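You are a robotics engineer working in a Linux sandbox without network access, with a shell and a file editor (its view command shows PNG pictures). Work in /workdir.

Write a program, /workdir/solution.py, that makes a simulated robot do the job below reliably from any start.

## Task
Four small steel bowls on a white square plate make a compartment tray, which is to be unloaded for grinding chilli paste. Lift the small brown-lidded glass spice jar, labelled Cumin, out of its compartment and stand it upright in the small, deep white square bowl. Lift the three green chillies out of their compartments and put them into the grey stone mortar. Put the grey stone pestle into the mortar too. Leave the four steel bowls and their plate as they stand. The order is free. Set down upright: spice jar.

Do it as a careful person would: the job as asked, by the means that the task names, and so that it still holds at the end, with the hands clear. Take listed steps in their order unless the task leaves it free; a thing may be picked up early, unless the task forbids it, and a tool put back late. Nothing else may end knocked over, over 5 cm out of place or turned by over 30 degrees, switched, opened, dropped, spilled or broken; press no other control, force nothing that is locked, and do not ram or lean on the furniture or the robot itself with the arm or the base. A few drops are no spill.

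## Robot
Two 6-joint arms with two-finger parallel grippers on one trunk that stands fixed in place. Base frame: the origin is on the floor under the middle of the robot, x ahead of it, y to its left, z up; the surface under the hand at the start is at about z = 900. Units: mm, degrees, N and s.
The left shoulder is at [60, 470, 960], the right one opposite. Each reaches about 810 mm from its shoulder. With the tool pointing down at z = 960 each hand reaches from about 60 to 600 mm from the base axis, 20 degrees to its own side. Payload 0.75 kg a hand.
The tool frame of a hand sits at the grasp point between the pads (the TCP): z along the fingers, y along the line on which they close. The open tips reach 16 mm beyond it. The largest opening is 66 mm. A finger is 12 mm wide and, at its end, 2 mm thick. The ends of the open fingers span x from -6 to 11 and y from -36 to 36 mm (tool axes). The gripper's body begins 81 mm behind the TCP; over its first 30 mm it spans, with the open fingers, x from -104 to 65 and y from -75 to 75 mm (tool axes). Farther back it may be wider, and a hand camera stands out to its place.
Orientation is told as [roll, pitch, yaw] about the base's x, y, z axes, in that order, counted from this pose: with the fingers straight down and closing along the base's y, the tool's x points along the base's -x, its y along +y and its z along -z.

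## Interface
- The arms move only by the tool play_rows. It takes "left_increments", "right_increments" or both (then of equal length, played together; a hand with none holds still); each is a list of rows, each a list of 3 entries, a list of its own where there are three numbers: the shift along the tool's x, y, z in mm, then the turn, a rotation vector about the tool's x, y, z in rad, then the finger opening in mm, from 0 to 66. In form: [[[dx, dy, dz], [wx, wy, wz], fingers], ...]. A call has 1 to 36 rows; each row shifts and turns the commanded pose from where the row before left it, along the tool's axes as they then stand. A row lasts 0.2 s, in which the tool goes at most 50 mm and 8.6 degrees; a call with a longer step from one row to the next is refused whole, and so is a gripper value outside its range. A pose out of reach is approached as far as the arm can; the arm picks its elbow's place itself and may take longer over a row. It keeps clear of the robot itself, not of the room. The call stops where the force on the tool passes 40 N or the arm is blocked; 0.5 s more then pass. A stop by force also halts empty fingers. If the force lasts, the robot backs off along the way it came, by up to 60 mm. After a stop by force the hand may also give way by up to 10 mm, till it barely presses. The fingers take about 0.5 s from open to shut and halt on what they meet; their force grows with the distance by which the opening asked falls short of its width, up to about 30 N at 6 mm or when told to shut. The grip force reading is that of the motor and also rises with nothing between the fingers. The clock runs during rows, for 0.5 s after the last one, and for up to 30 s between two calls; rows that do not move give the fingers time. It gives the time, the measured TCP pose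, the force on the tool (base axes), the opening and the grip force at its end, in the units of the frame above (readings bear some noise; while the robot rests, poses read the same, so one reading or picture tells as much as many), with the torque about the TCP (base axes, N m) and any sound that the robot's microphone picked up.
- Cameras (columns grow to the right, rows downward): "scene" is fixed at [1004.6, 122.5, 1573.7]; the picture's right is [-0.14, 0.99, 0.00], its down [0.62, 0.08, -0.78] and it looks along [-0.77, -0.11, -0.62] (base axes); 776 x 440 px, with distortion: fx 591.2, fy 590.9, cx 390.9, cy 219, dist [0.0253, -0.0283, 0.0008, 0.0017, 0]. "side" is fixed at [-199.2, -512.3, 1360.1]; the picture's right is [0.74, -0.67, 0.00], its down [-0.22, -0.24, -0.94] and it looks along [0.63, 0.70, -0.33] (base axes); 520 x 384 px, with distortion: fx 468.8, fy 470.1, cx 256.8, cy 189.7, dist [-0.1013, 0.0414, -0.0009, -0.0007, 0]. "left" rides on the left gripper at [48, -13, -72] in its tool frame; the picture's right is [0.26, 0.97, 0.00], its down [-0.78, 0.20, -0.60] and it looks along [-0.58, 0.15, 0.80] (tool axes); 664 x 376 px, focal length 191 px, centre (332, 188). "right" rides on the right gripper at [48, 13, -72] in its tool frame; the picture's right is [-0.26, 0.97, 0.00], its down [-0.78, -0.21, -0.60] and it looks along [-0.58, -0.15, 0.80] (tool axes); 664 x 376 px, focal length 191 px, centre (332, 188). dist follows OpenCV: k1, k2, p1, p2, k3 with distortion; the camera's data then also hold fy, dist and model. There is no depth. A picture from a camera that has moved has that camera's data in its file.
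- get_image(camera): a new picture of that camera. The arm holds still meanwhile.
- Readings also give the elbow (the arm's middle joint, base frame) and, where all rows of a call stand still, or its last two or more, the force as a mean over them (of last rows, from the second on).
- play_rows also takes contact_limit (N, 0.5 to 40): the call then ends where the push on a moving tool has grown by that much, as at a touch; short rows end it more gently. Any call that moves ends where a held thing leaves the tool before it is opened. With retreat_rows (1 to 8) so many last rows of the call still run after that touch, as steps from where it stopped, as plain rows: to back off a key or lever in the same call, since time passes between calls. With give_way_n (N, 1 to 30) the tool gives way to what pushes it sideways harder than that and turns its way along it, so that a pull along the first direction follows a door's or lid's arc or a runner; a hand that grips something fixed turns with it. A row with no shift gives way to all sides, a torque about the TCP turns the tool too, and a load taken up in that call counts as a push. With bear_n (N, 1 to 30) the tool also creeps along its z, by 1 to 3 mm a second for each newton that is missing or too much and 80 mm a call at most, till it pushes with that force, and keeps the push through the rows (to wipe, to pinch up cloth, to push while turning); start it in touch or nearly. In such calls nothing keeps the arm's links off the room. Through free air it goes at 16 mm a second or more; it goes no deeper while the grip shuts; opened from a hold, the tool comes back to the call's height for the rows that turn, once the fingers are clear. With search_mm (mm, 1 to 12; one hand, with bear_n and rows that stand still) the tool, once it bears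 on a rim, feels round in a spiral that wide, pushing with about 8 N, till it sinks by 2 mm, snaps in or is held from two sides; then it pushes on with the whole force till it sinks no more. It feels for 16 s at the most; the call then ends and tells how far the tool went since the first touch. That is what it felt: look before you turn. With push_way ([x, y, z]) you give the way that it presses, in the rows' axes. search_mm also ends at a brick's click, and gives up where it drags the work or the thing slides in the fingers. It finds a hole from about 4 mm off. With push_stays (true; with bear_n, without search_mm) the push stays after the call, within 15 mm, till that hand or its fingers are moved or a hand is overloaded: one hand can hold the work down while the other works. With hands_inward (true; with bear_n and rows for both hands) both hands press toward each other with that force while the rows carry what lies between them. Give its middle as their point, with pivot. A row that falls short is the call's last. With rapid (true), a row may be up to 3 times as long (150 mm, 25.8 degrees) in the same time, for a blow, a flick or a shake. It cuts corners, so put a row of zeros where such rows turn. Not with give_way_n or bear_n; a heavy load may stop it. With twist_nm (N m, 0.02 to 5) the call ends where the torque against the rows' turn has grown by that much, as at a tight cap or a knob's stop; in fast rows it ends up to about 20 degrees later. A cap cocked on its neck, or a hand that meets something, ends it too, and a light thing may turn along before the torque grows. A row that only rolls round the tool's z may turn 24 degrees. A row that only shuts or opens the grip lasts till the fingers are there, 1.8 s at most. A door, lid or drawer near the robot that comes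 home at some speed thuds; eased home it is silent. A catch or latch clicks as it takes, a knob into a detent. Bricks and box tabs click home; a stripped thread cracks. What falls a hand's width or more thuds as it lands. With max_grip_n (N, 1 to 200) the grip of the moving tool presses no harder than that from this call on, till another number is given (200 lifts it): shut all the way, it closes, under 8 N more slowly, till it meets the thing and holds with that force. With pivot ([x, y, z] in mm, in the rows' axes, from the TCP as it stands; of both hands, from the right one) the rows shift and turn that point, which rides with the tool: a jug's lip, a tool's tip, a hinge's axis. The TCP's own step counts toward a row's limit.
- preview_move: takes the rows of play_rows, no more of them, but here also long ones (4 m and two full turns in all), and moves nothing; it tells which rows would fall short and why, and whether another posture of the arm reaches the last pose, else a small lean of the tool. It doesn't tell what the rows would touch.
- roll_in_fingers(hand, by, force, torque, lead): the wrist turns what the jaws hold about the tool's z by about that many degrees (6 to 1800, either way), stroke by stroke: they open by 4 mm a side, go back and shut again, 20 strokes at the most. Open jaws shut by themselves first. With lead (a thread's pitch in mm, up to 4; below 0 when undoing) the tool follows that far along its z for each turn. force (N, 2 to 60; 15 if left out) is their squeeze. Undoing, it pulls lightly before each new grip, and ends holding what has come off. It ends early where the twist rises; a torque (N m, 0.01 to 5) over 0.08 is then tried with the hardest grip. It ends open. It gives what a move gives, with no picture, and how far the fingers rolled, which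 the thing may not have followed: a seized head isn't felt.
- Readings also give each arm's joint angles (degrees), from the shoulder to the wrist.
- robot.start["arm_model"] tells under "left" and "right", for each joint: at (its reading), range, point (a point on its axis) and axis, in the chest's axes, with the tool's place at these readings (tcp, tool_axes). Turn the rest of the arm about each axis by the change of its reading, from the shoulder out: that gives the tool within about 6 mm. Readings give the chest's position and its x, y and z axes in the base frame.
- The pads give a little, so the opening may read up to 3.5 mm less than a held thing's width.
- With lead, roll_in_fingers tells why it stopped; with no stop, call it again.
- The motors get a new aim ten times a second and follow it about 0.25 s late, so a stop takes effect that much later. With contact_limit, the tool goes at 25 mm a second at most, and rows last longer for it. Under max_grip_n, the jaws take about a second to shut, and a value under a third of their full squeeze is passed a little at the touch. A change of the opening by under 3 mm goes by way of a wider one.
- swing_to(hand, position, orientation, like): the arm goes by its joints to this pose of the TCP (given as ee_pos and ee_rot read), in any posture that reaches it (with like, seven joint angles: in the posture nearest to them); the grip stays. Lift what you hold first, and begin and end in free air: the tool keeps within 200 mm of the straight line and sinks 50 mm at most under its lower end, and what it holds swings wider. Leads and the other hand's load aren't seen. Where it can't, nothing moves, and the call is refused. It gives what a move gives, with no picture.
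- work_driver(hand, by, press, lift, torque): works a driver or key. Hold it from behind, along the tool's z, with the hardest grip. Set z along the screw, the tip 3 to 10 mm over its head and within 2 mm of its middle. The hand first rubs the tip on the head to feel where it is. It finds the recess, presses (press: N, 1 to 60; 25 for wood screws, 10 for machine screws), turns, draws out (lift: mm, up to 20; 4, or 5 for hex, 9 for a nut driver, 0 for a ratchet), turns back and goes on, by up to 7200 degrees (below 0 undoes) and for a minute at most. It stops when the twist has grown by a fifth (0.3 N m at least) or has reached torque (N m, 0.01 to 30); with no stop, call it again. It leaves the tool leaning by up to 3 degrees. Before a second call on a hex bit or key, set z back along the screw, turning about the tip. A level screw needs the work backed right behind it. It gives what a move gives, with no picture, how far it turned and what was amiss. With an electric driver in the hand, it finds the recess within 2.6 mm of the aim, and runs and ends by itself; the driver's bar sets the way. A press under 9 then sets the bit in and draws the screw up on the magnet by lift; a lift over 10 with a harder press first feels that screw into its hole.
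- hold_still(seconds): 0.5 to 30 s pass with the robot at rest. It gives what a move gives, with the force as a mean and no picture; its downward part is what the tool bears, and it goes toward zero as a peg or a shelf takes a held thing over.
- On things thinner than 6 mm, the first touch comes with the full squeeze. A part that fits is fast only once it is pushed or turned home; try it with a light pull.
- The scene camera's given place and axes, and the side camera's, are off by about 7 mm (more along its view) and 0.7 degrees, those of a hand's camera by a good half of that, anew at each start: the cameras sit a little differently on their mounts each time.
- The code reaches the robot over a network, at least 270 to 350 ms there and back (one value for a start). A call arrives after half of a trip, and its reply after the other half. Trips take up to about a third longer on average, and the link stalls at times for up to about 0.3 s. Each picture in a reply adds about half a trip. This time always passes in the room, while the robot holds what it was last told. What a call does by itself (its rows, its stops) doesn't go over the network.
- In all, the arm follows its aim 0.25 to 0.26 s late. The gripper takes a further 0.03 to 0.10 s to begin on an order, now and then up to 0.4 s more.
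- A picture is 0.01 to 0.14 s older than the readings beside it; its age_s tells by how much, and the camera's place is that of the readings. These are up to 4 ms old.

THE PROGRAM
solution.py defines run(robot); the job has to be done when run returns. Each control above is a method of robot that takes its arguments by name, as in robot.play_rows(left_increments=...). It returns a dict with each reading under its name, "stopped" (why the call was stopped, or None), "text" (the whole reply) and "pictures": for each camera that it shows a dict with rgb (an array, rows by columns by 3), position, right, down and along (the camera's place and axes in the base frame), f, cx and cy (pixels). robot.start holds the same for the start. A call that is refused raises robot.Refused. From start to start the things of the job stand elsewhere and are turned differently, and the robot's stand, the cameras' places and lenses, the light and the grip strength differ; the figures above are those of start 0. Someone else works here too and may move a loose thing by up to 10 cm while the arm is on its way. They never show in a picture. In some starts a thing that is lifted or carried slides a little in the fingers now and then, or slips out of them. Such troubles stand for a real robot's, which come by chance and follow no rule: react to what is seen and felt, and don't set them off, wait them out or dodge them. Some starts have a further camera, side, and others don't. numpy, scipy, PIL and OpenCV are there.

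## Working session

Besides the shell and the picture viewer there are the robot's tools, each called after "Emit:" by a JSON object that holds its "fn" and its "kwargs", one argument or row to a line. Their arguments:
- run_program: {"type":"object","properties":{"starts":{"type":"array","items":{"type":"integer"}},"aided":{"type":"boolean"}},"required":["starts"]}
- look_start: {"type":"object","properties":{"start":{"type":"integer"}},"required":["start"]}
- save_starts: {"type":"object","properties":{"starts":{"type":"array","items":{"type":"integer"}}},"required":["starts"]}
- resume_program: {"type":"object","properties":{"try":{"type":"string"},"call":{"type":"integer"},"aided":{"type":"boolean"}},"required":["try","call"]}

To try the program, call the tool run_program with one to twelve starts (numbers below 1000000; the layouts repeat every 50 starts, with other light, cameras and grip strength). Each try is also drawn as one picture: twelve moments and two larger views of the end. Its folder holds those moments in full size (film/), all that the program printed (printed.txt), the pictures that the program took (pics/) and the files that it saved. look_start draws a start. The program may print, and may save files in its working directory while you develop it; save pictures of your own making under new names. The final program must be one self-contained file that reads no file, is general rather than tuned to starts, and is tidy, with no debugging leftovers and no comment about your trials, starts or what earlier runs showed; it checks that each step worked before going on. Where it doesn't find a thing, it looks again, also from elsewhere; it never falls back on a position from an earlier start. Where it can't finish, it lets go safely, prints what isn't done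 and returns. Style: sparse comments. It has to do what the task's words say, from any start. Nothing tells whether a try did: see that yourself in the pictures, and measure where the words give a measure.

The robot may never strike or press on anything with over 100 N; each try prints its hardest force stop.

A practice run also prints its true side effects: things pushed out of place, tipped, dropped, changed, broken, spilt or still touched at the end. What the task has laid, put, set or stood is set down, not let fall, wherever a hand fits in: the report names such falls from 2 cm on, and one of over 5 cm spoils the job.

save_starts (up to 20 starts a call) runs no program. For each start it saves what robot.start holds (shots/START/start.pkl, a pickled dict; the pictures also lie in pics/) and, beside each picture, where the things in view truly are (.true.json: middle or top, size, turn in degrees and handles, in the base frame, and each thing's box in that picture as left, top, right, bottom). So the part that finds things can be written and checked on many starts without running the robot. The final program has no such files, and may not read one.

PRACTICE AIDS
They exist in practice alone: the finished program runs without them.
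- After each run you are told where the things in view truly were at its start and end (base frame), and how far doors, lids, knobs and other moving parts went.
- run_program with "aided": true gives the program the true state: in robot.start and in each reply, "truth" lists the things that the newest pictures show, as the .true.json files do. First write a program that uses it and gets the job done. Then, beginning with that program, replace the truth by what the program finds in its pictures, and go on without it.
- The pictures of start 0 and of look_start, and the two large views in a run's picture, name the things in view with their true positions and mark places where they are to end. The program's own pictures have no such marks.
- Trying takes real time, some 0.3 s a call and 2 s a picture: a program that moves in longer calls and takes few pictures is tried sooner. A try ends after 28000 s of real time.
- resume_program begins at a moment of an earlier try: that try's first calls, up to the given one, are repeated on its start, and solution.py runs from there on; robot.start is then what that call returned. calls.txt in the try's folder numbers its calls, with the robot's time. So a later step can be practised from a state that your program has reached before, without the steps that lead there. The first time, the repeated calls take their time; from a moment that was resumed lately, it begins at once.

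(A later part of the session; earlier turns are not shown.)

```bash
cd /workdir && ls -la . src dev runs && wc -l src/*.py && cat src/a_geometry.py
```

```text
.:
total 36
drwxr-xr-x  8 agent agent 4096 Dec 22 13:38 .
drwxr-xr-x 22 root  root  4096 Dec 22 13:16 ..
drwxr-xr-x  3 agent agent 4096 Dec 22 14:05 dev
drwxr-xr-x  2 agent agent 4096 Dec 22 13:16 pics
drwxr-xr-x 24 agent agent 4096 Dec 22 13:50 runs
drwxr-xr-x 22 agent agent 4096 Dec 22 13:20 shots
-rw-r--r--  1 agent agent  128 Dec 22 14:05 solution.py
drwxr-xr-x  2 agent agent 4096 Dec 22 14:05 src
drwxr-xr-x  3 agent agent 4096 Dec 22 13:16 start0

dev:
total 9948
drwxr-xr-x 3 agent agent    4096 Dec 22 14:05 .
drwxr-xr-x 8 agent agent    4096 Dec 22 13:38 ..
drwxr-xr-x 2 agent agent    4096 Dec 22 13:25 __pycache__
-rw-r--r-- 1 agent agent    4411 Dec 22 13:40 aided1.py
-rw-r--r-- 1 agent agent    1310 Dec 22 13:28 an1.py
-rw-r--r-- 1 agent agent    2517 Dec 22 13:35 cal.py
-rw-r--r-- 1 agent agent    1101 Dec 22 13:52 ft.py
-rw-r--r-- 1 agent agent  648394 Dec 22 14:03 g1.png
-rw-r--r-- 1 agent agent 2903091 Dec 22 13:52 g2.png
-rw-r--r-- 1 agent agent     470 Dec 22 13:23 grid.py
-rw-r--r-- 1 agent agent    2208 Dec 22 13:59 h.py
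-rw-r--r-- 1 agent agent    1836 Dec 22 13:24 kin.py
-rw-r--r-- 1 agent agent     449 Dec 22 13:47 lg.py
-rw-r--r-- 1 agent agent 3192269 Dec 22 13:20 m1.png
-rw-r--r-- 1 agent agent 3284368 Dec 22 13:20 m2.png
-rw-r--r-- 1 agent agent    2491 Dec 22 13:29 man.py
-rw-r--r-- 1 agent agent    2568 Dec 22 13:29 man2.py
-rw-r--r-- 1 agent agent     358 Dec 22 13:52 mg.py
-rw-r--r-- 1 agent agent    1540 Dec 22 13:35 mkdata.py
-rw-r--r-- 1 agent agent     439 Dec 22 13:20 mont.py
-rw-r--r-- 1 agent agent    1565 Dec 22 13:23 ov.py
-rw-r--r-- 1 agent agent     554 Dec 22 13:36 ov2.py
-rw-r--r-- 1 agent agent    2222 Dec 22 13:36 rect.py
-rw-r--r-- 1 agent agent    5082 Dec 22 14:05 spy.py
-rw-r--r-- 1 agent agent     128 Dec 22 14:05 stub.py
-rw-r--r-- 1 agent agent    1411 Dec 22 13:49 survey1.py
-rw-r--r-- 1 agent agent    2024 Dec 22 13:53 t1.py
-rw-r--r-- 1 agent agent    1299 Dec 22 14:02 t10.py
-rw-r--r-- 1 agent agent    1168 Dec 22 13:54 t2.py
-rw-r--r-- 1 agent agent     760 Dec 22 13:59 t3.py
-rw-r--r-- 1 agent agent     430 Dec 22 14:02 t4.py
-rw-r--r-- 1 agent agent     811 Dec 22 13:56 t5.py
-rw-r--r-- 1 agent agent    1395 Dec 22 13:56 t6.py
-rw-r--r-- 1 agent agent    1577 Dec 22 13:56 t7.py
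-rw-r--r-- 1 agent agent    2507 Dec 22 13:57 t8.py
-rw-r--r-- 1 agent agent    1401 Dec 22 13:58 t9.py
-rw-r--r-- 1 agent agent     622 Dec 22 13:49 t_cov.py
-rw-r--r-- 1 agent agent    1565 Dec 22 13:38 t_plan.py
-rw-r--r-- 1 agent agent     766 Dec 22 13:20 tab.py

runs:
total 96
drwxr-xr-x 24 agent agent 4096 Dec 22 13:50 .
drwxr-xr-x  8 agent agent 4096 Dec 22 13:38 ..
drwxr-xr-x  4 agent agent 4096 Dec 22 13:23 002_start0
drwxr-xr-x  4 agent agent 4096 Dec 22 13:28 003_start0
drwxr-xr-x  4 agent agent 4096 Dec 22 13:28 003_start1
drwxr-xr-x  4 agent agent 4096 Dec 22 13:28 003_start11
drwxr-xr-x  4 agent agent 4096 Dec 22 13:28 003_start16
drwxr-xr-x  4 agent agent 4096 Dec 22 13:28 003_start3
drwxr-xr-x  4 agent agent 4096 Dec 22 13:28 003_start8
drwxr-xr-x  4 agent agent 4096 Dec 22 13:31 004_start0
drwxr-xr-x  4 agent agent 4096 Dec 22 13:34 005_start0
drwxr-xr-x  4 agent agent 4096 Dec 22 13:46 006_start0
drwxr-xr-x  4 agent agent 4096 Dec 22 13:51 007_start0
drwxr-xr-x  4 agent agent 4096 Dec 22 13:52 007_start1
drwxr-xr-x  4 agent agent 4096 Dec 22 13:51 007_start10
drwxr-xr-x  4 agent agent 4096 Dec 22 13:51 007_start11
drwxr-xr-x  4 agent agent 4096 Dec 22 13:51 007_start2
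drwxr-xr-x  4 agent agent 4096 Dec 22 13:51 007_start3
drwxr-xr-x  4 agent agent 4096 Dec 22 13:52 007_start4
drwxr-xr-x  4 agent agent 4096 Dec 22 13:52 007_start5
drwxr-xr-x  4 agent agent 4096 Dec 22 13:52 007_start6
drwxr-xr-x  4 agent agent 4096 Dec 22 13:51 007_start7
drwxr-xr-x  4 agent agent 4096 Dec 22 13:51 007_start8
drwxr-xr-x  4 agent agent 4096 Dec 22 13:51 007_start9

src:
total 72
drwxr-xr-x 2 agent agent  4096 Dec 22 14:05 .
drwxr-xr-x 8 agent agent  4096 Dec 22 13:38 ..
-rw-r--r-- 1 agent agent  6004 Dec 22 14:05 a_geometry.py
-rw-r--r-- 1 agent agent  7966 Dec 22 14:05 b_arm.py
-rw-r--r-- 1 agent agent 10327 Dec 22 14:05 c_eye.py
-rw-r--r-- 1 agent agent 10340 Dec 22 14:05 d_see.py
-rw-r--r-- 1 agent agent  6486 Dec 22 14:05 e_plan.py
-rw-r--r-- 1 agent agent 12914 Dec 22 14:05 f_job.py
  150 src/a_geometry.py
  162 src/b_arm.py
  184 src/c_eye.py
  194 src/d_see.py
  119 src/e_plan.py
  274 src/f_job.py
 1083 total
"""Unload the compartment tray: jar into the square bowl, chillies and pestle into the mortar.

Lengths are in mm and angles in degrees, in the base frame unless named otherwise.
"""
from functools import cached_property
from itertools import product

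import cv2
import numpy as np
from scipy.ndimage import distance_transform_edt, gaussian_filter, map_coordinates, maximum_filter
from scipy.optimize import least_squares
from scipy.spatial.transform import Rotation

COUNTER = 900.0
UP = np.array([0.0, 0.0, 1.0])
OPEN = 66.0


class Setback(Exception):
    """A step did not work out; the scene has to be looked at again."""


# ---------------------------------------------------------------- geometry

def rot(axes, angles):
    return Rotation.from_euler(axes, angles, degrees=True).as_matrix()


def spin(vector):
    return Rotation.from_rotvec(vector).as_matrix()


def norm(v):
    return np.linalg.norm(v, axis=-1)


def unit(v):
    return v / np.maximum(norm(v), 1e-9)[..., None]


def lattice(*values):
    return np.stack(np.meshgrid(*values, indexing="ij"), -1).reshape(-1, len(values)).astype(float)


def heading(azimuth, elevation=0.0):
    a, e = np.broadcast_arrays(np.radians(azimuth), np.radians(elevation))
    return np.stack([np.cos(a) * np.cos(e), np.sin(a) * np.cos(e), np.sin(e)], -1)


def frame_along(axis):
    x = unit(np.cross(np.where(np.abs(axis[..., 2:]) < 0.9, UP, [0.0, 1.0, 0.0]), axis))
    return np.stack([x, np.cross(axis, x), axis], -1)


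def sample(image, pixels, outside=0.0):
    return map_coordinates(image, [pixels[..., 1], pixels[..., 0]], order=1, cval=outside)


class Shape:
    """A (radius, height) outline swept round the z axis, or round a rectangle if `core` is given."""
    CELL, MARGIN = 0.5, 50.0

    def __init__(self, outline, core=(0.0, 0.0)):
        self.outline, self.core = np.array(outline, float), np.array(core, float)
        self.low, self.high = self.outline[:, 1].min(), self.outline[:, 1].max()
        self.radius = self.outline[:, 0].max() - self.core.min() + norm(self.core)
        self.origin = np.array([0.0, self.low - self.MARGIN])
        size = (self.outline.max(0) + self.MARGIN - self.origin) / self.CELL
        solid = np.zeros(size[::-1].astype(int), np.uint8)
        cv2.fillPoly(solid, [np.round((self.outline - self.origin) / self.CELL).astype(np.int32)], 1)
        field = distance_transform_edt(1 - solid) - distance_transform_edt(solid) + solid
        self.field = cv2.GaussianBlur(field * self.CELL, (0, 0), 0.8)

    def distance(self, local):
        d = np.abs(local[..., :2]) - self.core
        radius = norm(np.maximum(d, 0)) + np.minimum(d.max(-1), 0) + self.core.min()
        cells = (np.stack([radius, local[..., 2]], -1) - self.origin) / self.CELL
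        inside = np.clip(cells, 0, np.array(self.field.shape[::-1]) - 1)
        return sample(self.field, inside) + norm(cells - inside) * self.CELL

    def width_at(self, height):
        return 2 * self.CELL * np.sum(self.field[int((height - self.origin[1]) / self.CELL)] < 0)

    @cached_property
    def surface(self):
        run = np.r_[0, np.cumsum(norm(np.diff(self.outline, axis=0)))]
        at = np.union1d(run, np.arange(0, run[-1], 12.0))
        radius, height = (np.interp(at, run, column)[:, None, None] for column in self.outline.T)
        ring = heading(np.arange(15, 360, 30))
        points = ring * (radius - self.core.min()) + np.sign(ring) * np.r_[self.core, 0] + UP * height
        return points.reshape(-1, 3)


SHAPES = {
    "chilli": Shape([(0, -62), (2.5, -55), (4.3, -45), (6.2, -30), (7.7, -15), (8.6, 0), (9, 15),
                     (8.4, 38), (5, 43), (2, 45), (2, 60), (0, 60)]),
    "pestle": Shape([(0, -75.5), (9, -75.5), (12.5, -71), (13.2, -65), (13.4, -10), (13.8, 0), (16.3, 20),
                     (19.5, 48), (17.5, 60), (14, 70), (8, 75.5), (0, 75.5)]),
    "jar": Shape([(0, -51.5), (21.5, -51.5), (21.5, 21), (17, 31), (19.5, 33.5), (19.5, 51.5), (0, 51.5)]),
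    "mortar": Shape([(0, 0), (42, 0), (45, 15), (58, 35), (64, 60), (63, 88), (61, 90), (52, 90), (50, 86),
                     (46, 50), (36, 31), (22, 22), (0, 21)]),
    "bowl": Shape([(0, 0), (38, 0), (56, 53), (62, 54), (62, 57), (53, 57), (36, 3), (0, 3)], (47.5, 42)),
    "compartment": Shape([(0, 0), (29, 0), (37, 37), (40, 37), (40, 40), (35, 40), (27, 7), (0, 7)]),
}


def bow(station):
    return np.minimum(((station + 8) / 50) ** 2, 2)


class Thing:
    """A shape at one pose or at many. A rod's own z runs to its thick end, the jar's to its lid."""

    def __init__(self, kind, centre, frame=np.eye(3), bend=(0.0, 0.0)):
        self.kind, self.shape = kind, SHAPES[kind]
        self.centre, self.frame, self.bend = np.array(centre, float), np.array(frame), np.array(bend, float)

    @property
    def axis(self):
        return self.frame[..., 2]

    def point(self, station):
        return self.centre + station * self.axis + bow(station) * np.sum(self.frame[..., :2] * self.bend, -1)

    def reversed(self):
        return Thing(self.kind, self.centre, self.frame * [1, -1, -1], self.bend * [1, -1])

    def __getitem__(self, index):
        return Thing(self.kind, self.centre[index], self.frame[index])

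    def varied(self, changes):
        """One or many copies, each changed by a shift, a rotation vector in degrees and a bend."""
        return Thing(self.kind, self.centre + changes[..., :3], spin(np.radians(changes[..., 3:6])) @ self.frame,
                     self.bend + changes[..., 6:])

    def moved(self, shift, turn):
        return Thing(self.kind, shift + turn @ self.centre, turn @ self.frame, self.bend)

    def local(self, points):
        local = (points - self.centre) @ self.frame
        if self.bend.any():
            local[..., :2] -= self.bend * bow(local[..., 2:])
        return local

    def distance(self, points):
        return self.shape.distance(self.local(points))

    def surface(self):
        return self.centre + self.shape.surface @ self.frame.T
```

```bash
cd /workdir && cat src/b_arm.py src/c_eye.py
```

```text
# ---------------------------------------------------------------- arms

UPPER_ARM, FOREARM, HAND, ELBOW_KINK = 305.86, 300.0, 199.74, 11.23
JOINT_LOW = np.array([-110, -60, 31, -60, -30, -168])
JOINT_HIGH = np.array([110, 64, 150, 60, 122, 168])
JOINT_PLAY = np.array([0.1, 0.8, 0.35, 0.0, 0.3, 0.25])
JOINT_SAG = np.array([0.0, 0.3, 0.15, 0.0, 0.15, 0.0])


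def hand_spheres(side, opening):
    """The gripper as spheres (x, y, z, radius) in its tool frame; the fingers lie ahead of z = -75."""
    spheres = [(54, 14 * side, -80, 12), (38, 14 * side, -88, 6), (-83, 0, -108, 30)]
    spheres += [(0, 0, z, 34) for z in (-130, -165, -200)]
    spheres += [(s * (30 - abs(y) / 5), y, z, 3) for s, y, z in product((-1, 1), range(-72, 73, 24), (-81, -103))]
    for z, back, front in ((16, -2, 7), (8, -5, 9), (0, -7, 11), (-12, -11, 14), (-28, -17, 17),
                           (-45, -23, 24), (-68, -20, 18)):
        faces = (0.09 * (16 - z), min(2 + 0.45 * (16 - z), 27))
        spheres += [(x, s * (opening / 2 + y), z, 0) for s, x, y in product((-1, 1), (back, front), faces)]
    return np.array(spheres, float)


class Arm:
    """Kinematics and motion of one arm. Joint angles are the true ones: reading plus `offset`."""

    def __init__(self, robot, name):
        self.robot, self.name = robot, name
        self.side = 1 if name == "right" else -1
        start = robot.start
        self.shoulder = np.add(start["arm_model"][name]["point"][1], start["chest position"])
        self.offset, self.drift = np.zeros(6), np.zeros(3)
        self.read(start)
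        self.command = self.read_pose
        self.grip = OPEN
        self.play = np.zeros(6)
        self.trim = np.zeros(3)
        self.load = None

    def read(self, reply):
        s = self.side
        self.read_joints = np.delete(reply[self.name + "_joint angles"], 2) * [s, 1, 1, s, 1, s]
        self.read_pose = (np.array(reply[self.name + "_ee_pos"], float),
                          rot("xyz", reply[self.name + "_ee_rot"]) @ np.diag([-1.0, 1.0, -1.0]))
        self.opening = reply[self.name + "_grip_width"]

    @property
    def joints(self):
        return self.read_joints + self.offset

    @property
    def pose(self):
        return self.corrected(self.read_joints, *self.read_pose)

    def corrected(self, read_joints, position, frame):
        p0, r0 = self.forward(read_joints)
        p1, r1 = self.forward(read_joints + self.offset)
        return p1 + r1 @ r0.T @ (position + self.drift - p0), r1 @ r0.T @ frame

    def take(self, thing):
        position, frame = self.pose
        self.load = thing.moved(-frame.T @ position, frame.T)

    def displace(self, shift):
        self.shoulder, self.drift = self.shoulder + shift, self.drift + shift

    def chain(self, q):
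        """The joints' axes, a point on each of them, and the tool's frame."""
        waist = rot("z", q[0])
        forearm = waist @ rot("y", q[1] + q[2])
        tool = forearm @ rot("ZYZ", q[3:])
        elbow = self.shoulder + waist @ rot("y", q[1] + ELBOW_KINK) @ UP * UPPER_ARM
        wrist = elbow + forearm[:, 2] * FOREARM
        axes = [UP, waist[:, 1], waist[:, 1], forearm[:, 2], forearm @ rot("z", q[3])[:, 1], tool[:, 2]]
        return np.array(axes), np.array([self.shoulder, self.shoulder, elbow, wrist, wrist, wrist]), tool

    def forward(self, q):
        _, points, tool = self.chain(q)
        return points[-1] + tool[:, 2] * HAND, tool

    def inverse(self, position, frame):
        """Joint angles for one or many tool poses, and whether they lie within the arm's range."""
        wrist = position - frame[..., 2] * HAND - self.shoulder
        span = np.clip(norm(wrist), 50, UPPER_ARM + FOREARM - 0.01)
        waist = np.degrees(np.arctan2(wrist[..., 1], wrist[..., 0]))
        upper = np.degrees(np.arccos(unit(wrist)[..., 2])
                           - np.arccos((UPPER_ARM ** 2 + span ** 2 - FOREARM ** 2) / (2 * UPPER_ARM * span)))
        fold = np.degrees(np.arccos((span ** 2 - UPPER_ARM ** 2 - FOREARM ** 2) / (2 * UPPER_ARM * FOREARM)))
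        m = rot("zy", np.stack([-waist, -upper - fold], -1)) @ frame
        twist = (np.degrees(np.arctan2(m[..., 1, 2], m[..., 0, 2])) + 90) % 180 - 90
        m = rot("zy", np.stack([-twist, 0 * twist], -1)) @ m
        q = np.stack([waist, upper - ELBOW_KINK, fold + ELBOW_KINK, twist,
                      np.degrees(np.arctan2(m[..., 0, 2], m[..., 2, 2])),
                      np.degrees(np.arctan2(m[..., 1, 0], m[..., 1, 1]))], -1)
        return q, np.all((q > JOINT_LOW) & (q < JOINT_HIGH), -1)

    def bearing(self, point):
        d = point - self.shoulder
        return np.degrees(np.arctan2(d[..., 1], d[..., 0]))

    def raised(self, q, height):
        """The same posture swung up about the shoulder, which never leaves the arm's reach."""
        lever = norm((self.forward(q)[0] - self.shoulder)[:2])
        return q - np.degrees(height / lever) * np.eye(6)[1]

    def shifted(self, q, shift):
        position, frame = self.forward(q)
        moved, reached = self.inverse(position + shift, frame)
        smooth = reached and moved[2] > min(q[2], 42) and np.abs(moved - q)[3] < 20
        return moved if smooth else self.raised(q, norm(shift))

    def body(self, q):
        """Spheres (x, y, z, radius) that fill the hand and the forearm."""
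        position, frame = self.forward(q)
        hand = hand_spheres(self.side, self.opening)
        forearm = np.linspace(*self.chain(q)[1][2:4], 8)
        return np.r_[np.c_[position + hand[:, :3] @ frame.T, hand[:, 3]], np.c_[forearm, [40] * 8]]

    def play_rows(self, rows, **options):
        for i in range(0, len(rows), 36):
            reply = self.robot.play_rows(**{self.name + "_increments": rows[i:i + 36]}, **options)
            self.read(reply)
            if reply["stopped"]:
                self.command, self.trim = self.read_pose, np.zeros(3)
                raise Setback(f"the {self.name} arm stopped: {reply['stopped']}")

    def set_grip(self, opening, wait=1, **options):
        self.grip = float(np.clip(opening, 0, OPEN))
        self.play_rows([[[0, 0, 0], [0, 0, 0], self.grip]] * wait, **options)

    def move(self, *waypoints, step=36.0, free=True, **options):
        """Go through joint waypoints, leading the joints by their friction."""
        path = np.array([self.joints, *waypoints])
        lever = max(norm(self.forward(q)[0] - self.shoulder) for q in path)
        cost = np.radians([lever, lever, 480, 290, 290, 290])
        run = np.r_[0, np.cumsum(norm(np.diff(path, axis=0) * cost) + 1e-6)]
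        count = int(np.ceil(run[-1] / step)) + 2
        pace = np.minimum(np.minimum(np.arange(count), np.arange(count)[::-1]) + 0.6, 2.5)
        marks = np.cumsum(pace) / pace.sum() * run[-1]
        rows, last = [], path[0]
        for q in np.stack([np.interp(marks, run, column) for column in path.T], -1):
            self.play = np.clip(self.play + (q - last) / 0.15, -1, 1)
            position, frame = self.forward(q - self.offset + self.play * JOINT_PLAY - JOINT_SAG)
            rows += self.rows_to(position - self.drift + self.trim, frame)
            last = q
        self.play_rows(rows + [[[0, 0, 0], [0, 0, 0], self.grip]], **options)
        if free:
            self.trim = np.clip(self.trim + 0.8 * (self.forward(last)[0] - self.pose[0]), -20, 20)

    def rows_to(self, position, frame):
        start, axes = self.command
        turn = Rotation.from_matrix(axes.T @ frame).as_rotvec()
        count = int(max(norm(position - start) / 48, np.degrees(norm(turn)) / 8.3)) + 1
        self.command = position, frame
        return [[((position - start) @ axes @ spin(turn * i / count) / count).tolist(),
                 (turn / count).tolist(), self.grip] for i in range(count)]

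    def settle(self, q, tolerance=2.5):
        for _ in range(3):
            if norm(self.forward(q)[0] - self.pose[0]) < tolerance:
                break
            self.move(q)


# ---------------------------------------------------------------- hand cameras

# Corners of a finger in the tool frame, y counted outward from its pad; the first five span its straight edges.
FINGER = np.array([(6.9, 0.1, 16), (-2.1, 0.1, 15.8), (-24.4, 6.1, -49.4), (17.2, 21.6, -29.9), (8.4, 0, 15.1),
                   (19, 5, -36), (-20, 7, -58), (24, 6, -42), (24, 26, -42), (23, 7, -54), (23, 27, -54),
                   (18, 7, -72), (18, 27, -72), (-20, 7, -75)])
FINGER_PARTS = ([0, 1, 2, 3, 4, 5, 6], [2, 5, 6, 7, 8, 9, 10, 11, 12, 13])
FINGER_EDGES = ((3, 4, 14), (0, 1, 4), (1, 2, 14))


class Eye:
    """A hand's camera. It calibrates its arm from the room's straight edges and itself from the fingers."""

    def __init__(self, arm):
        self.arm = arm
        picture = arm.robot.start["pictures"][arm.name]
        self.lens = np.array([48.2, 12.8 * arm.side, -72.4])
        self.axes = np.array([[-0.2562 * arm.side, 0.9666, 0], [-0.7756, -0.2056 * arm.side, -0.5968],
                              [-0.5769, -0.1529 * arm.side, 0.8024]])
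        self.focal, self.middle = picture["f"], np.array([picture["cx"], picture["cy"]]) - 0.5
        self.shift, self.skew = np.zeros(3), np.zeros(2)
        self.cast, self.white = np.zeros(3), 230.0

    def aimed_at(self, point, distance, tilt, roll=0):
        """Joint angles that show a point clear of the fingers, with the hand tilted more if it has to be."""
        sight = distance * unit(self.axes[2] - 0.52 * self.axes[1]) + self.lens
        position = np.array(point, float)
        for angle in range(tilt, 90, 4):
            for _ in range(3):
                frame = rot("ZYZ", [self.arm.bearing(position), 180 - angle, roll])
                position = point - frame @ sight
            q, reached = self.arm.inverse(position, frame)
            if reached and q[2] > 40:
                return q
        raise Setback(f"the {self.arm.name} hand cannot look that far")

    def pixels(self, in_tool, shift=None):
        q = (in_tool - self.lens - (self.shift if shift is None else shift)) @ self.axes.T
        return q[..., :2] / np.maximum(q[..., 2:], 3) * self.focal + self.middle

    def calibrate_joints(self, views, room):
        arm, edges = self.arm, []
        for view in views:
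            axes, _, tool = arm.chain(view.read_joints)
            edges.append((np.c_[axes.T, tool[:, :2]], *edge_planes(view.picture, view.clear_of_fingers(14))))
        prior = np.diag(np.radians([1, 1.5, 2, 2.5, 2.5, 3, 0.25, 0.25]) ** -2.0)
        for reach in (400, 500):
            position = arm.shoulder + [reach, 0, 0]
            axes, points, _ = arm.chain(arm.inverse(position, np.diag([-1.0, 1.0, -1.0]))[0])
            lever = np.c_[np.cross(axes, position - points).T, np.zeros((3, 2))]
            prior += lever.T @ lever / 5.0 ** 2
        x = np.zeros(8)
        for slack in np.r_[np.geomspace(0.1, 0.004, 18), [0.004] * 10]:
            hessian, gradient = prior.copy(), prior @ x
            for basis, normals, noise in edges:
                turned = normals @ spin(basis @ x).T
                nearest = room.T[np.abs(turned @ room).argmin(1)]
                miss = np.sum(turned * nearest, 1)
                slope = np.cross(turned, nearest) @ basis
                variance = noise ** 2 + slack ** 2
                weight = 1 / variance / (1 + miss ** 2 / variance / 2) ** 2
                hessian += (slope * weight[:, None]).T @ slope
                gradient += slope.T @ (weight * miss)
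            x -= np.linalg.solve(hessian, gradient)
        arm.offset, self.skew = np.degrees(x[:6]), np.degrees(x[6:])

    def calibrate_mount(self, views):
        image = cv2.GaussianBlur(np.mean([view.picture["rgb"] for view in views], (0, 3)), (0, 0), 1)
        points, tangents = [], []
        for side, (a, b, count) in product((-1, 1), FINGER_EDGES):
            corners = (FINGER + [0, (OPEN + 0.3) / 2, 0]) * [1, side, 1]
            points += list(corners[a] + np.linspace(0.1, 0.88, count)[:, None] * (corners[b] - corners[a]))
            tangents += [0.01 * side * (corners[b] - corners[a])] * count
        best = np.zeros(3)
        for span, count in ((11, 23), (1.5, 13)):
            shifts = best + lattice(*[np.linspace(-span, span, count)] * 3)[:, None]
            at = self.pixels(np.array(points), shifts)
            out = 1.5 * unit(self.pixels(np.add(points, tangents), shifts) - at)[..., ::-1] * [-1, 1]
            contrast = np.tanh((sample(image, at + out) - sample(image, at - out)) / 60)
            best = shifts[contrast.sum(1).argmax(), 0]
        self.shift = best

    def calibrate_colour(self, views):
        pixels = np.concatenate([view.picture["rgb"][view.clear_of_fingers(5) > 0][::9] for view in views])
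        logs = np.log(pixels + 8.0)
        self.cast = np.median(logs - logs.mean(1, keepdims=True), 0)
        self.white = np.clip(np.percentile(pixels.mean(1), 96), 150, 250)


def picture_axes(picture):
    return np.array([picture["right"], picture["down"], picture["along"]], float)


def edge_planes(picture, usable=None):
    """For each straight edge in a picture: the normal of its plane through the lens, and its noise."""
    grey = cv2.GaussianBlur(cv2.cvtColor(picture["rgb"], cv2.COLOR_RGB2GRAY), (0, 0), 0.6)
    detector = cv2.createLineSegmentDetector(cv2.LSD_REFINE_STD, 1.0, 0.6, 0.6)
    found = detector.detect(cv2.resize(grey, None, fx=1.5, fy=1.5, interpolation=cv2.INTER_CUBIC))[0]
    if found is None:
        return np.zeros((0, 3)), np.zeros(0)
    ends = (found.reshape(-1, 2, 2).astype(float) + 0.5) / 1.5
    length = norm(ends[:, 0] - ends[:, 1])
    keep = length > 10
    if usable is not None:
        keep &= sample(usable, ends.mean(1)) > 0.5
    matrix = np.array([[picture["f"], 0, picture["cx"]], [0, picture.get("fy", picture["f"]), picture["cy"]],
                       [0, 0, 1]], float)
    flat = cv2.undistortPoints(ends.reshape(-1, 1, 2), matrix, np.array(picture.get("dist", [0] * 5), float))
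    rays = np.insert(flat.reshape(-1, 2, 2), 2, 1.0, axis=2)[keep] @ picture_axes(picture)
    return unit(np.cross(rays[:, 0], rays[:, 1])), np.hypot(0.35 / length[keep], 0.003)


def room_frame(picture):
    """The directions of the room's walls, from a fixed camera; within its error they count as square."""
    normals, noise = edge_planes(picture)
    angles = np.arange(-45, 45, 0.25)
    miss = np.minimum(np.abs(heading(angles) @ normals.T), np.abs(heading(angles + 90) @ normals.T))
    angle = angles[(np.exp(-(miss / 0.02) ** 2) / noise).sum(1).argmax()]
    return rot("z", angle if abs(angle) > 2.5 else 0.0)


def ramp(x, low, high):
    return np.clip((x - low) / (high - low), 0, 1)


class View:
    """A hand camera's picture, placed by the latest calibration."""

    def __init__(self, eye, other_arm):
        self.eye, self.other_arm = eye, other_arm.body(other_arm.joints)
        self.picture = eye.arm.robot.get_image(camera=eye.arm.name)["pictures"][eye.arm.name]
        self.read_joints, self.read_pose, self.opening = eye.arm.read_joints, eye.arm.read_pose, eye.arm.opening
        self.place()

    def place(self):
        eye, (p0, r0) = self.eye, self.read_pose
        p1, r1 = eye.arm.corrected(self.read_joints, p0, r0)
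        self.position = p1 + r1 @ (r0.T @ (self.picture["position"] - p0) + eye.shift)
        self.axes = picture_axes(self.picture) @ r0 @ (r1 @ rot("xy", eye.skew)).T

    def project(self, points):
        q = (points - self.position) @ self.axes.T
        return q[..., :2] / np.maximum(q[..., 2:], 1e-3) * self.eye.focal + self.eye.middle

    def clear_of_fingers(self, margin):
        mask = np.ones(self.picture["rgb"].shape[:2], np.float32)
        for side, part in product((-1, 1), FINGER_PARTS):
            corners = self.eye.pixels((FINGER[part] + [0, self.opening / 2, 0]) * [1, side, 1])
            cv2.fillConvexPoly(mask, cv2.convexHull(np.round(corners).astype(np.int32)), 0)
        return cv2.erode(mask, np.ones((2 * margin + 1,) * 2, np.uint8))

    @cached_property
    def cues(self):
        """Maps from 0 to 1 of how much each pixel looks like a material; NaN where a hand is in the way."""
        rgb = cv2.GaussianBlur(self.picture["rgb"].astype(np.float32), (0, 0), 0.6)
        red, green, blue = (np.log(rgb + 8) - self.eye.cast).transpose(2, 0, 1)
        hue = (red - green) / np.maximum(red - blue, 0.05)
        grey = rgb.mean(2) / np.float32(self.eye.white)
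        brown = ramp(red - blue + 0.2 * grey, 0.27, 0.47) * ramp(hue, 0.15, 0.25) * ramp(hue, 0.72, 0.62)
        disc = cv2.getStructuringElement(cv2.MORPH_ELLIPSE, (7, 7))
        upper, lower = (cv2.morphologyEx(grey, way, disc) for way in (cv2.MORPH_CLOSE, cv2.MORPH_OPEN))
        grain = cv2.medianBlur(np.log((upper + 0.18) / (lower + 0.18)), 5)
        light = ramp(upper + 0.8 * np.minimum(grain, 0.2), 0.22, 0.75)
        glazed = cv2.dilate(ramp(lower - grain, 0.58, 0.78), np.ones((5, 5), np.uint8))
        leafy = ramp(np.minimum(green - red, 0.6 * (green - blue)), 0.12, 0.32)
        leafy, brown, lid = (cv2.morphologyEx(image, cv2.MORPH_CLOSE, disc[1:-1, 1:-1])
                             for image in (leafy, brown, brown * ramp(hue, 0.39, 0.46)))
        maps = {"green": leafy, "brown": brown, "lid": lid,
                "solid": np.maximum(light, brown), "white": ramp(grey, 0.4, 0.8),
                "stone": light * ramp(grain, -0.055, 0.07) * (1 - np.max([glazed, leafy, brown], 0))}
        clear = self.clear_of_fingers(3)
        for sphere in self.other_arm:
            sight = sphere[:3] - self.position
            outline = sphere[:3] + (sphere[3] + 14) * heading(np.arange(0, 360, 30)) @ frame_along(unit(sight)).T
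            if sight @ self.axes[2] > sphere[3] + 30:
                cv2.fillConvexPoly(clear, self.project(outline).astype(np.int32), 0)
        return {name: np.where(clear, image, np.nan).astype(np.float32) for name, image in maps.items()}

    def cue_at(self, name, points):
        pixels = np.clip(self.project(points), -9, 9999).astype(np.float32).reshape(-1, 2)
        table = np.resize(pixels, (len(pixels) // 1024 + 1, 1024, 2))
        values = cv2.remap(self.cues[name], table, None, cv2.INTER_LINEAR, borderValue=np.nan)
        return values.ravel()[:len(pixels)].reshape(points.shape[:-1])
```

```bash
cd /workdir && cat src/d_see.py src/e_plan.py
```

```text
# ---------------------------------------------------------------- finding things

def ring(height, radius, angles, ball=0.0):
    return [(height, radius, ball, angle) for angle in angles]


def flanks(kind, stations, shade=0.0):
    return [probe for s in stations for probe in ring(s, SHAPES[kind].width_at(s) / 2 - shade, (0, 180))]


# Points on each silhouette, by cue: a ring's height and radius, a ball rolled along it, and the
# direction round the line of sight in which the silhouette is met (90 is along the thing's axis).
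PROBES = {
    "chilli": {"green": flanks("chilli", (-52, -42, -31, -20, -9, 2, 13, 24, 35, 49))
               + ring(-56, 0, (250, 290), 4) + ring(36, 0, (35, 145), 8.4)},
    "pestle": {"stone": flanks("pestle", (-62, -46, -30, -14, 2, 18, 34, 50), shade=1.0)
               + ring(-68, 6, (230, 270, 310), 7.5) + ring(56, 0, (35, 70, 110, 145), 19.3)},
    "jar": {"lid": ring(51, 19, range(0, 181, 30)) + ring(34, 19.5, range(180, 361, 30)),
            "brown": ring(42, 19.5, (0, 180)) + ring(16, 20, (0, 180)) + ring(8, 20, (0, 180)),
            "solid": flanks("jar", (-12, -30)) + ring(-51, 21, (200, 270, 340))},
    "mortar": {"stone": ring(89, 64, range(0, 360, 12)) + ring(47, 14, range(190, 351, 16), 46)},
    "bowl": {"white": np.arange(0, 360, 12)},
}
# The cue that marks a thing, its blob's radius, the blob's station and the heights at which it may lie.
MARKS = {"chilli": ("green", 8, 15, range(908, 1005, 8)), "pestle": ("stone", 17, 40, (919,)),
         "jar": ("lid", 17, 42, range(921, 1002, 10)), "mortar": ("stone", 55, 60, (960,)),
         "bowl": ("white", 55, 56, (956,))}
STANDING = np.array([1, 1, 0, 0, 0, 1, 0, 0.0])
FREEDOM = {"chilli": np.array([1, 1, 1, 1, 1, 1, 0.5, 0.5]), "pestle": np.array([1, 1, 1, 1, 1, 1, 0, 0.0]),
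           "jar": np.array([1, 1, 1, 1, 1, 1, 0, 0.0]), "mortar": STANDING, "bowl": STANDING}


def silhouette(poses, probes, viewpoint):
    """For many poses of a thing: points on its silhouette, the outward directions, and the depth of material."""
    centre, axis = poses.centre[:, None], poses.axis[:, None]
    if poses.kind == "bowl":
        corner = np.clip(heading(probes) * 75, [-47.5, -42, 0], [47.5, 42, 0])
        outward = unit(heading(probes) * 75 - corner)
        turn = poses.frame.transpose(0, 2, 1)
        return centre + (corner + 20 * outward + 56 * UP) @ turn, outward @ turn, 20.0
    height, radius, ball, angle = np.array(probes).T[..., None]
    middle = centre + height * axis
    if poses.bend.any():
        middle = middle + bow(height) * np.sum(poses.frame[..., :2] * poses.bend[..., None, :], -1)[:, None]
    sight = unit(middle - viewpoint)
    across = unit(np.cross(sight, axis))
    outward = np.cos(np.radians(angle)) * across + np.sin(np.radians(angle)) * np.cross(across, sight)
    spoke = unit(outward - np.sum(outward * axis, -1, keepdims=True) * axis)
    return middle + radius * spoke + ball * outward, outward, radius + ball


def evidence(poses, view, slack):
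    """For many poses: how well the silhouette is borne out, and how much of it is in view, both per probe."""
    contrasts = []
    for cue, probes in PROBES[poses.kind].items():
        points, outward, depth = silhouette(poses, probes, view.position)
        margin = slack + 1.2 * norm(points - view.position)[..., None] / view.eye.focal
        inside = view.cue_at(cue, points - np.minimum(margin, depth) * outward)
        lacking = 0 if cue == "stone" else 0.5 * (1 - inside)
        contrasts.append(inside - view.cue_at(cue, points + margin * outward) - lacking)
    contrasts = np.concatenate(contrasts, 1)
    return np.nansum(contrasts, 1) / contrasts.shape[1], np.isfinite(contrasts).mean(1)


def support(poses, views, slack):
    """Evidence summed over views. A view that speaks against a pose counts as nothing: it may be obstructed."""
    return sum(np.maximum(evidence(poses, view, slack), 0)
               * min((300 / norm(poses.centre.mean(0) - view.position)) ** 2, 2) for view in views)


def match(poses, views, slack):
    contrast, seen = support(poses, views, slack)
    return contrast / (seen + 0.4)


def judge(thing, view):
    """How well the visible part of a thing matches a view, and how much of it that is."""
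    contrast, seen = np.ravel(evidence(thing.varied(np.zeros((1, 8))), view, 2.0))
    return contrast / max(seen, 0.1), seen


def refine(thing, views, spread, slack=3.0, loyalty=0.002):
    """Fit a pose to the views by the cross-entropy method. `spread` holds the ways and amounts it may be off."""
    views = [view for view in views if judge(thing, view)[1] > 0.2]
    if not views:
        return thing, 0.0
    ways = np.diag(spread)[spread > 0] if spread.ndim == 1 else spread
    mean, root = np.zeros(len(ways)), np.eye(len(ways))
    random = np.random.default_rng(0)
    loyalty *= support(thing[None], views, slack)[1]
    for shrink in np.geomspace(1, 0.08, 9):
        trials = mean + random.standard_normal((30 * len(ways), len(ways))) @ root.T
        scores = support(thing.varied(trials @ ways), views, slack * shrink)[0] - loyalty * np.sum(trials ** 2, 1)
        elite = trials[np.argsort(-scores)[:len(trials) // 8]] - mean
        root = np.linalg.cholesky(elite.T @ elite / len(elite) + (0.15 * shrink) ** 2 * np.eye(len(ways)))
        mean = mean + elite.mean(0)
    return thing.varied(mean @ ways), match(thing.varied(mean[None] @ ways), views, 1.5)[0]


def blobs(kind, views, count):
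    """Places where the views agree on a patch of the thing's colour and size."""
    cue, radius, _, heights = MARKS[kind]
    cell = 4 if radius < 10 else 6
    xs, ys = np.arange(200, 760, cell), np.arange(-520, 520, cell)
    points = lattice(heights, xs, ys)[:, [1, 2, 0]]
    total, seen = 0.0, 0.7
    for view in views:
        values = view.cue_at(cue, points)
        total, seen = total + np.nan_to_num(values), seen + np.isfinite(values)
    volume = (total / seen).reshape(len(heights), len(xs), len(ys))
    inner, outer = (gaussian_filter(volume, np.array([0, k, k]) * radius / cell) for k in (0.55, 1.3))
    response = (inner - outer) * inner
    reach = int(max(radius, 24) / cell) | 1
    peaks = np.flatnonzero((response == maximum_filter(response, (5, reach, reach))) & (response > 0.01))
    return points[peaks[np.argsort(-response.ravel()[peaks])[:count]]]


def find(kind, views, count=1):
    """Search the whole counter; returns up to `count` separate things with their scores, best first."""
    station = MARKS[kind][2]
    if kind in ("mortar", "bowl"):
        options = lattice(range(0, 180 if kind == "bowl" else 1, 12), *[range(-18, 19, 9)] * 2, [-station])
        frames, offsets = rot("z", options[:, :1]), options[:, 1:]
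    else:
        slopes = {"chilli": range(-40, 41, 20), "pestle": [2], "jar": (0, 25, 50, 70, 90)}[kind]
        slides = {"chilli": (-12, 5, 22), "pestle": range(-15, 101, 14), "jar": [0]}[kind]
        azimuth, slope, slide = lattice(range(0, 360, 10), slopes, slides).T
        frames = frame_along(heading(azimuth, slope))
        offsets = frames[..., 2] * (slide[:, None] - station)
    slack = min(MARKS[kind][1] / 2, 8)
    rough = []
    for point in blobs(kind, views, 8 + 4 * count):
        poses = Thing(kind, point + offsets, frames)
        best = poses[support(poses, views, slack)[0].argmax()]
        rough.append((best, match(best[None], views, slack)[0]))
    rough = sorted(rough, key=lambda pair: -pair[1])[:2 + 2 * count]
    spread = 7 * (STANDING if kind == "pestle" else FREEDOM[kind])
    return separate([fit_either_way(thing, views, spread, slack) for thing, score in rough if score > 0.12])


def fit_either_way(thing, views, spread, slack):
    fits = [refine(thing, views, spread, slack)]
    if thing.kind in ("chilli", "pestle"):
        fits.append(refine(fits[0][0].reversed(), views, spread, slack))
    return max(fits, key=lambda pair: support(pair[0].varied(np.zeros((1, 8))), views, 0.5)[0])


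def find_inside(kind, mortar, views):
    """Rods that stand in the mortar and lean on its rim, with their scores."""
    azimuth, slope, aside, out = lattice(range(0, 360, 8), range(30, 81, 10), range(-24, 25, 12), range(20, 81, 10)).T
    axes = -heading(azimuth, slope)
    girth = SHAPES[kind].width_at(-20) / 2
    rest = mortar.centre + 52 * heading(azimuth + aside) + 89 * UP + girth * heading(azimuth, slope + 90)
    poses = Thing(kind, rest - (SHAPES[kind].low + out[:, None]) * axes, frame_along(axes))
    gap = mortar.distance(poses.point(55)) - SHAPES[kind].width_at(55) / 2
    poses = poses[(gap > -3) & (gap < 20) & (poses.point(55)[:, 2] > COUNTER + 15)]
    scores, fits = match(poses, views, 3.0), []
    for _ in range(5 if kind == "chilli" else 2):
        best = poses[scores.argmax()]
        scores[norm(poses.point(-35) - best.point(-35)) < 14] = -1
        fits.append(refine(best, views, 3 * FREEDOM[kind]))
    return separate(fits)


def separate(fits):
    kept = []
    for thing, score in sorted(fits, key=lambda pair: -pair[1]):
        if all(np.percentile(other.distance(thing.surface()), 35) > 6 for other, _ in kept):
            kept.append((thing, score))
    return kept


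def align(arms, landmarks, views):
    """Shift the arms' models so that both hands see the landmarks at the same places."""
    slopes, misses = [], []
    for (index, thing), view in product(enumerate(landmarks, len(arms)), views):
        if judge(thing, view)[1] < 0.7:
            continue
        seen = refine(thing, [view], np.array([9, 9, 0, 0, 0, 0, 0, 0.0]), 7)[0]
        if judge(seen, view)[0] > 0.35:
            across = frame_along(unit(seen.centre + MARKS[thing.kind][2] * seen.axis - view.position))[:, :2].T
            signs = np.zeros(len(arms) + len(landmarks))
            signs[[arms.index(view.eye.arm), index]] = 1, -1
            slopes.append(np.kron(signs, across))
            misses.append(across @ (thing.centre - seen.centre))
    if not slopes:
        return
    doubt = np.ravel([(5, 5, 1.5)] * len(arms) + [(50, 50, 10 if t.kind == "jar" else 1.5) for t in landmarks])
    fit = least_squares(lambda x: np.r_[(np.array(slopes) @ x - misses).ravel() / 2, x / doubt], 0 * doubt,
                        loss="soft_l1", f_scale=1.5)
    for arm, shift in zip(arms, fit.x.reshape(-1, 3)):
        arm.displace(shift)


# ---------------------------------------------------------------- planning

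CLUTTER = COUNTER + 45  # low dishes may stand anywhere, so only fingers go beneath this height
STATIONS = {"chilli": (-20, -10, 5), "pestle": (-30, -15), "jar": (12, 0)}
PINCH = {"chilli": (2.0, 0.0, 6.0), "pestle": (2.0, 0.0, 2.0), "jar": (2.0, 0.0, 4.0)}
CONTAINER = {"jar": "bowl", "chilli": "mortar", "pestle": "mortar"}


def clearance(spheres, positions, frames, obstacles, floor):
    """The least gap between the hand, at each of the given tool poses, and its surroundings."""
    points = positions[:, None] + spheres[:, :3] @ frames.transpose(0, 2, 1)
    gaps = points[..., 2] - floor
    for thing in obstacles:
        near = np.all(np.abs(points - thing.centre) < max(thing.shape.radius, thing.shape.high) + 55, -1)
        gaps[near] = np.minimum(gaps[near], thing.distance(points[near]))
    return (gaps - spheres[:, 3]).min(1)


def gape(kind, station):
    return min(OPEN, SHAPES[kind].width_at(station) + (18 if kind == "chilli" else 24))


def holds(arm, poses, costs, station, pinch, obstacles, tilts, leans=(0,), slant=None, floor=COUNTER):
    """All sound ways to hold a rod at the given poses, with its `station` at the tool point `pinch`.

    Returns their costs, slants and joint angles. The slant is the angle from the tool's x to the rod's axis.
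    """
    index, tilt, lean, flip = lattice(np.arange(len(costs)), tilts, leans, (-1, 1)).T
    rods = poses[index.astype(int)]
    bearing = arm.bearing(rods.point(station))
    z = unit(heading(bearing, tilt - 90) + np.tan(np.radians(lean))[:, None] * heading(bearing + 90))
    y = flip[:, None] * unit(np.cross(z, rods.axis) + 1e-9)
    frame = np.stack([np.cross(y, z), y, z], -1)
    along = np.einsum("ni,nij->nj", rods.axis, frame)
    angle = np.degrees(np.arctan2(along[:, 2], along[:, 0]))
    keep = np.abs(along[:, 2]) < 0.87 if slant is None else np.abs((angle - slant + 180) % 360 - 180) < 2
    if not keep.any():
        return np.zeros(0), np.zeros(0), np.zeros((0, 6))
    cost, angle, frame = costs[index[keep].astype(int)], angle[keep], frame[keep]
    position = rods[keep].point(station) - frame @ pinch
    spheres = hand_spheres(arm.side, gape(poses.kind, station))
    tips = position[:, 2] + (frame[:, 2] @ spheres[spheres[:, 2] > 7, :3].T).min(1)
    shortfall = np.maximum(floor + 1 - tips, 0)
    position = position + shortfall[:, None] * UP
    q, keep = arm.inverse(position, frame)
    keep &= shortfall < 7
    cost = (cost + shortfall + (q[:, 3] / 15) ** 2 + (np.maximum(45 - q[:, 2], 0) / 5) ** 2
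            + (q[:, 5] / 90) ** 2 + (frame[:, 2, 1] / 0.17) ** 2)
    gap = clearance(spheres, position[keep], frame[keep], obstacles,
                    np.where(spheres[:, 2] < -75, CLUTTER, COUNTER - 10))
    return [values[gap > 2] for values in (cost[keep] + 0.3 * np.maximum(12 - gap, 0) ** 2, angle[keep], q[keep])]


def goals(arm, kind, container, contents):
    """Poses, with their costs, in which a thing may be let go in its container."""
    if kind == "jar":
        shifts = lattice((0, -8, 8), (0, -8, 8), [53.0])
        return (Thing(kind, container.centre + shifts @ container.frame.T, [np.eye(3)] * len(shifts)),
                norm(shifts[:, :2]))
    slopes, foot, rest = ((60, 67, 74), 60, 22) if kind == "chilli" else ((48, 55, 63, 72, 82), 56, 46)
    slope, swing, ahead, aside, lift = lattice(slopes, (-30, 0, 30, 180), (-12, 0, 12), (-14, 0, 14), (0, 7, 15)).T
    azimuth = arm.bearing(container.centre) + swing
    axes = -heading(azimuth, slope)
    feet = ahead[:, None] * heading(azimuth) + aside[:, None] * heading(azimuth + 90) + (rest + lift)[:, None] * UP
    poses = Thing(kind, container.centre + feet - foot * axes, frame_along(axes))
    stations = np.arange(-50, 51, 10)
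    points = np.array([poses.point(s) for s in stations])
    girth = np.array([[SHAPES[kind].width_at(s) / 2] for s in stations])
    rim_gap = (container.distance(points) - girth)[stations < 20].min(0)
    costs = 0.7 * lift + np.where(rim_gap > 2, (rim_gap - 2) / 8, (2 - rim_gap) / 1.5) ** 2 + 4 * (swing == 180)
    for other in contents:
        elbow_room = np.where(stations < 0, 16, 2 if kind == "chilli" else 8)[:, None]
        costs += (np.maximum(elbow_room + girth - other.distance(points), 0).max(0) / 5) ** 2
    return poses, costs


def grasps(arm, thing, station, obstacles):
    floor = max(COUNTER, thing.surface()[:, 2].min() - 2)
    cost, slant, q = holds(arm, thing[None], np.zeros(1), station, PINCH[thing.kind], obstacles,
                           np.arange(-42, 80, 4), np.arange(-42, 43, 6), floor=floor)
    return cost + (np.sin(np.radians(slant)) / 0.3) ** 2, slant, q


def plan_pick(arm, thing, places, obstacles):
    """The best grasp that also allows one of the places, as (cost, station, joint angles)."""
    best = np.inf, None, None
    for rank, station in enumerate(STATIONS[thing.kind]):
        pick_cost, pick_slant, q = grasps(arm, thing, station, obstacles)
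        if pick_cost.min(initial=np.inf) + 2 * rank >= best[0]:
            continue
        put_cost, put_slant, _ = holds(arm, *places, station, PINCH[thing.kind], obstacles, np.arange(-10, 92, 4))
        mismatch = np.abs((pick_slant[:, None] - put_slant + 180) % 360 - 180)
        total = np.where(mismatch < 2.5, put_cost, np.inf).min(1, initial=np.inf) + pick_cost + 2 * rank
        if total.min() < best[0]:
            best = total.min(), station, q[total.argmin()]
    return best


def plan_place(arm, places, obstacles):
    """Joint angles that bring the load, as it sits in the fingers, to the best of the places; or None."""
    load = arm.load
    station = np.clip((PINCH[load.kind] - load.centre) @ load.axis, -45, 45)
    slant = np.degrees(np.arctan2(load.axis[2], load.axis[0]))
    for give in (0, -4, 4, -8, 8):
        cost, _, q = holds(arm, *places, station, load.centre + station * load.axis, obstacles,
                           np.arange(-20, 96, 2), slant=slant + give)
        if len(cost):
            return q[cost.argmin()]
    return None


def is_placed(thing, container):
    if thing.kind == "jar":
        x, y, z = container.local(thing.point(-51))
        return thing.axis[2] > 0.96 and max(abs(x), abs(y)) < 32 and z < 16
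    lowest = min((container.local(thing.point(s)) for s in (-50, 50)), key=lambda point: point[2])
    return norm(lowest[:2]) < 50 and lowest[2] < 76 and norm(container.local(thing.centre)[:2]) < 56
```

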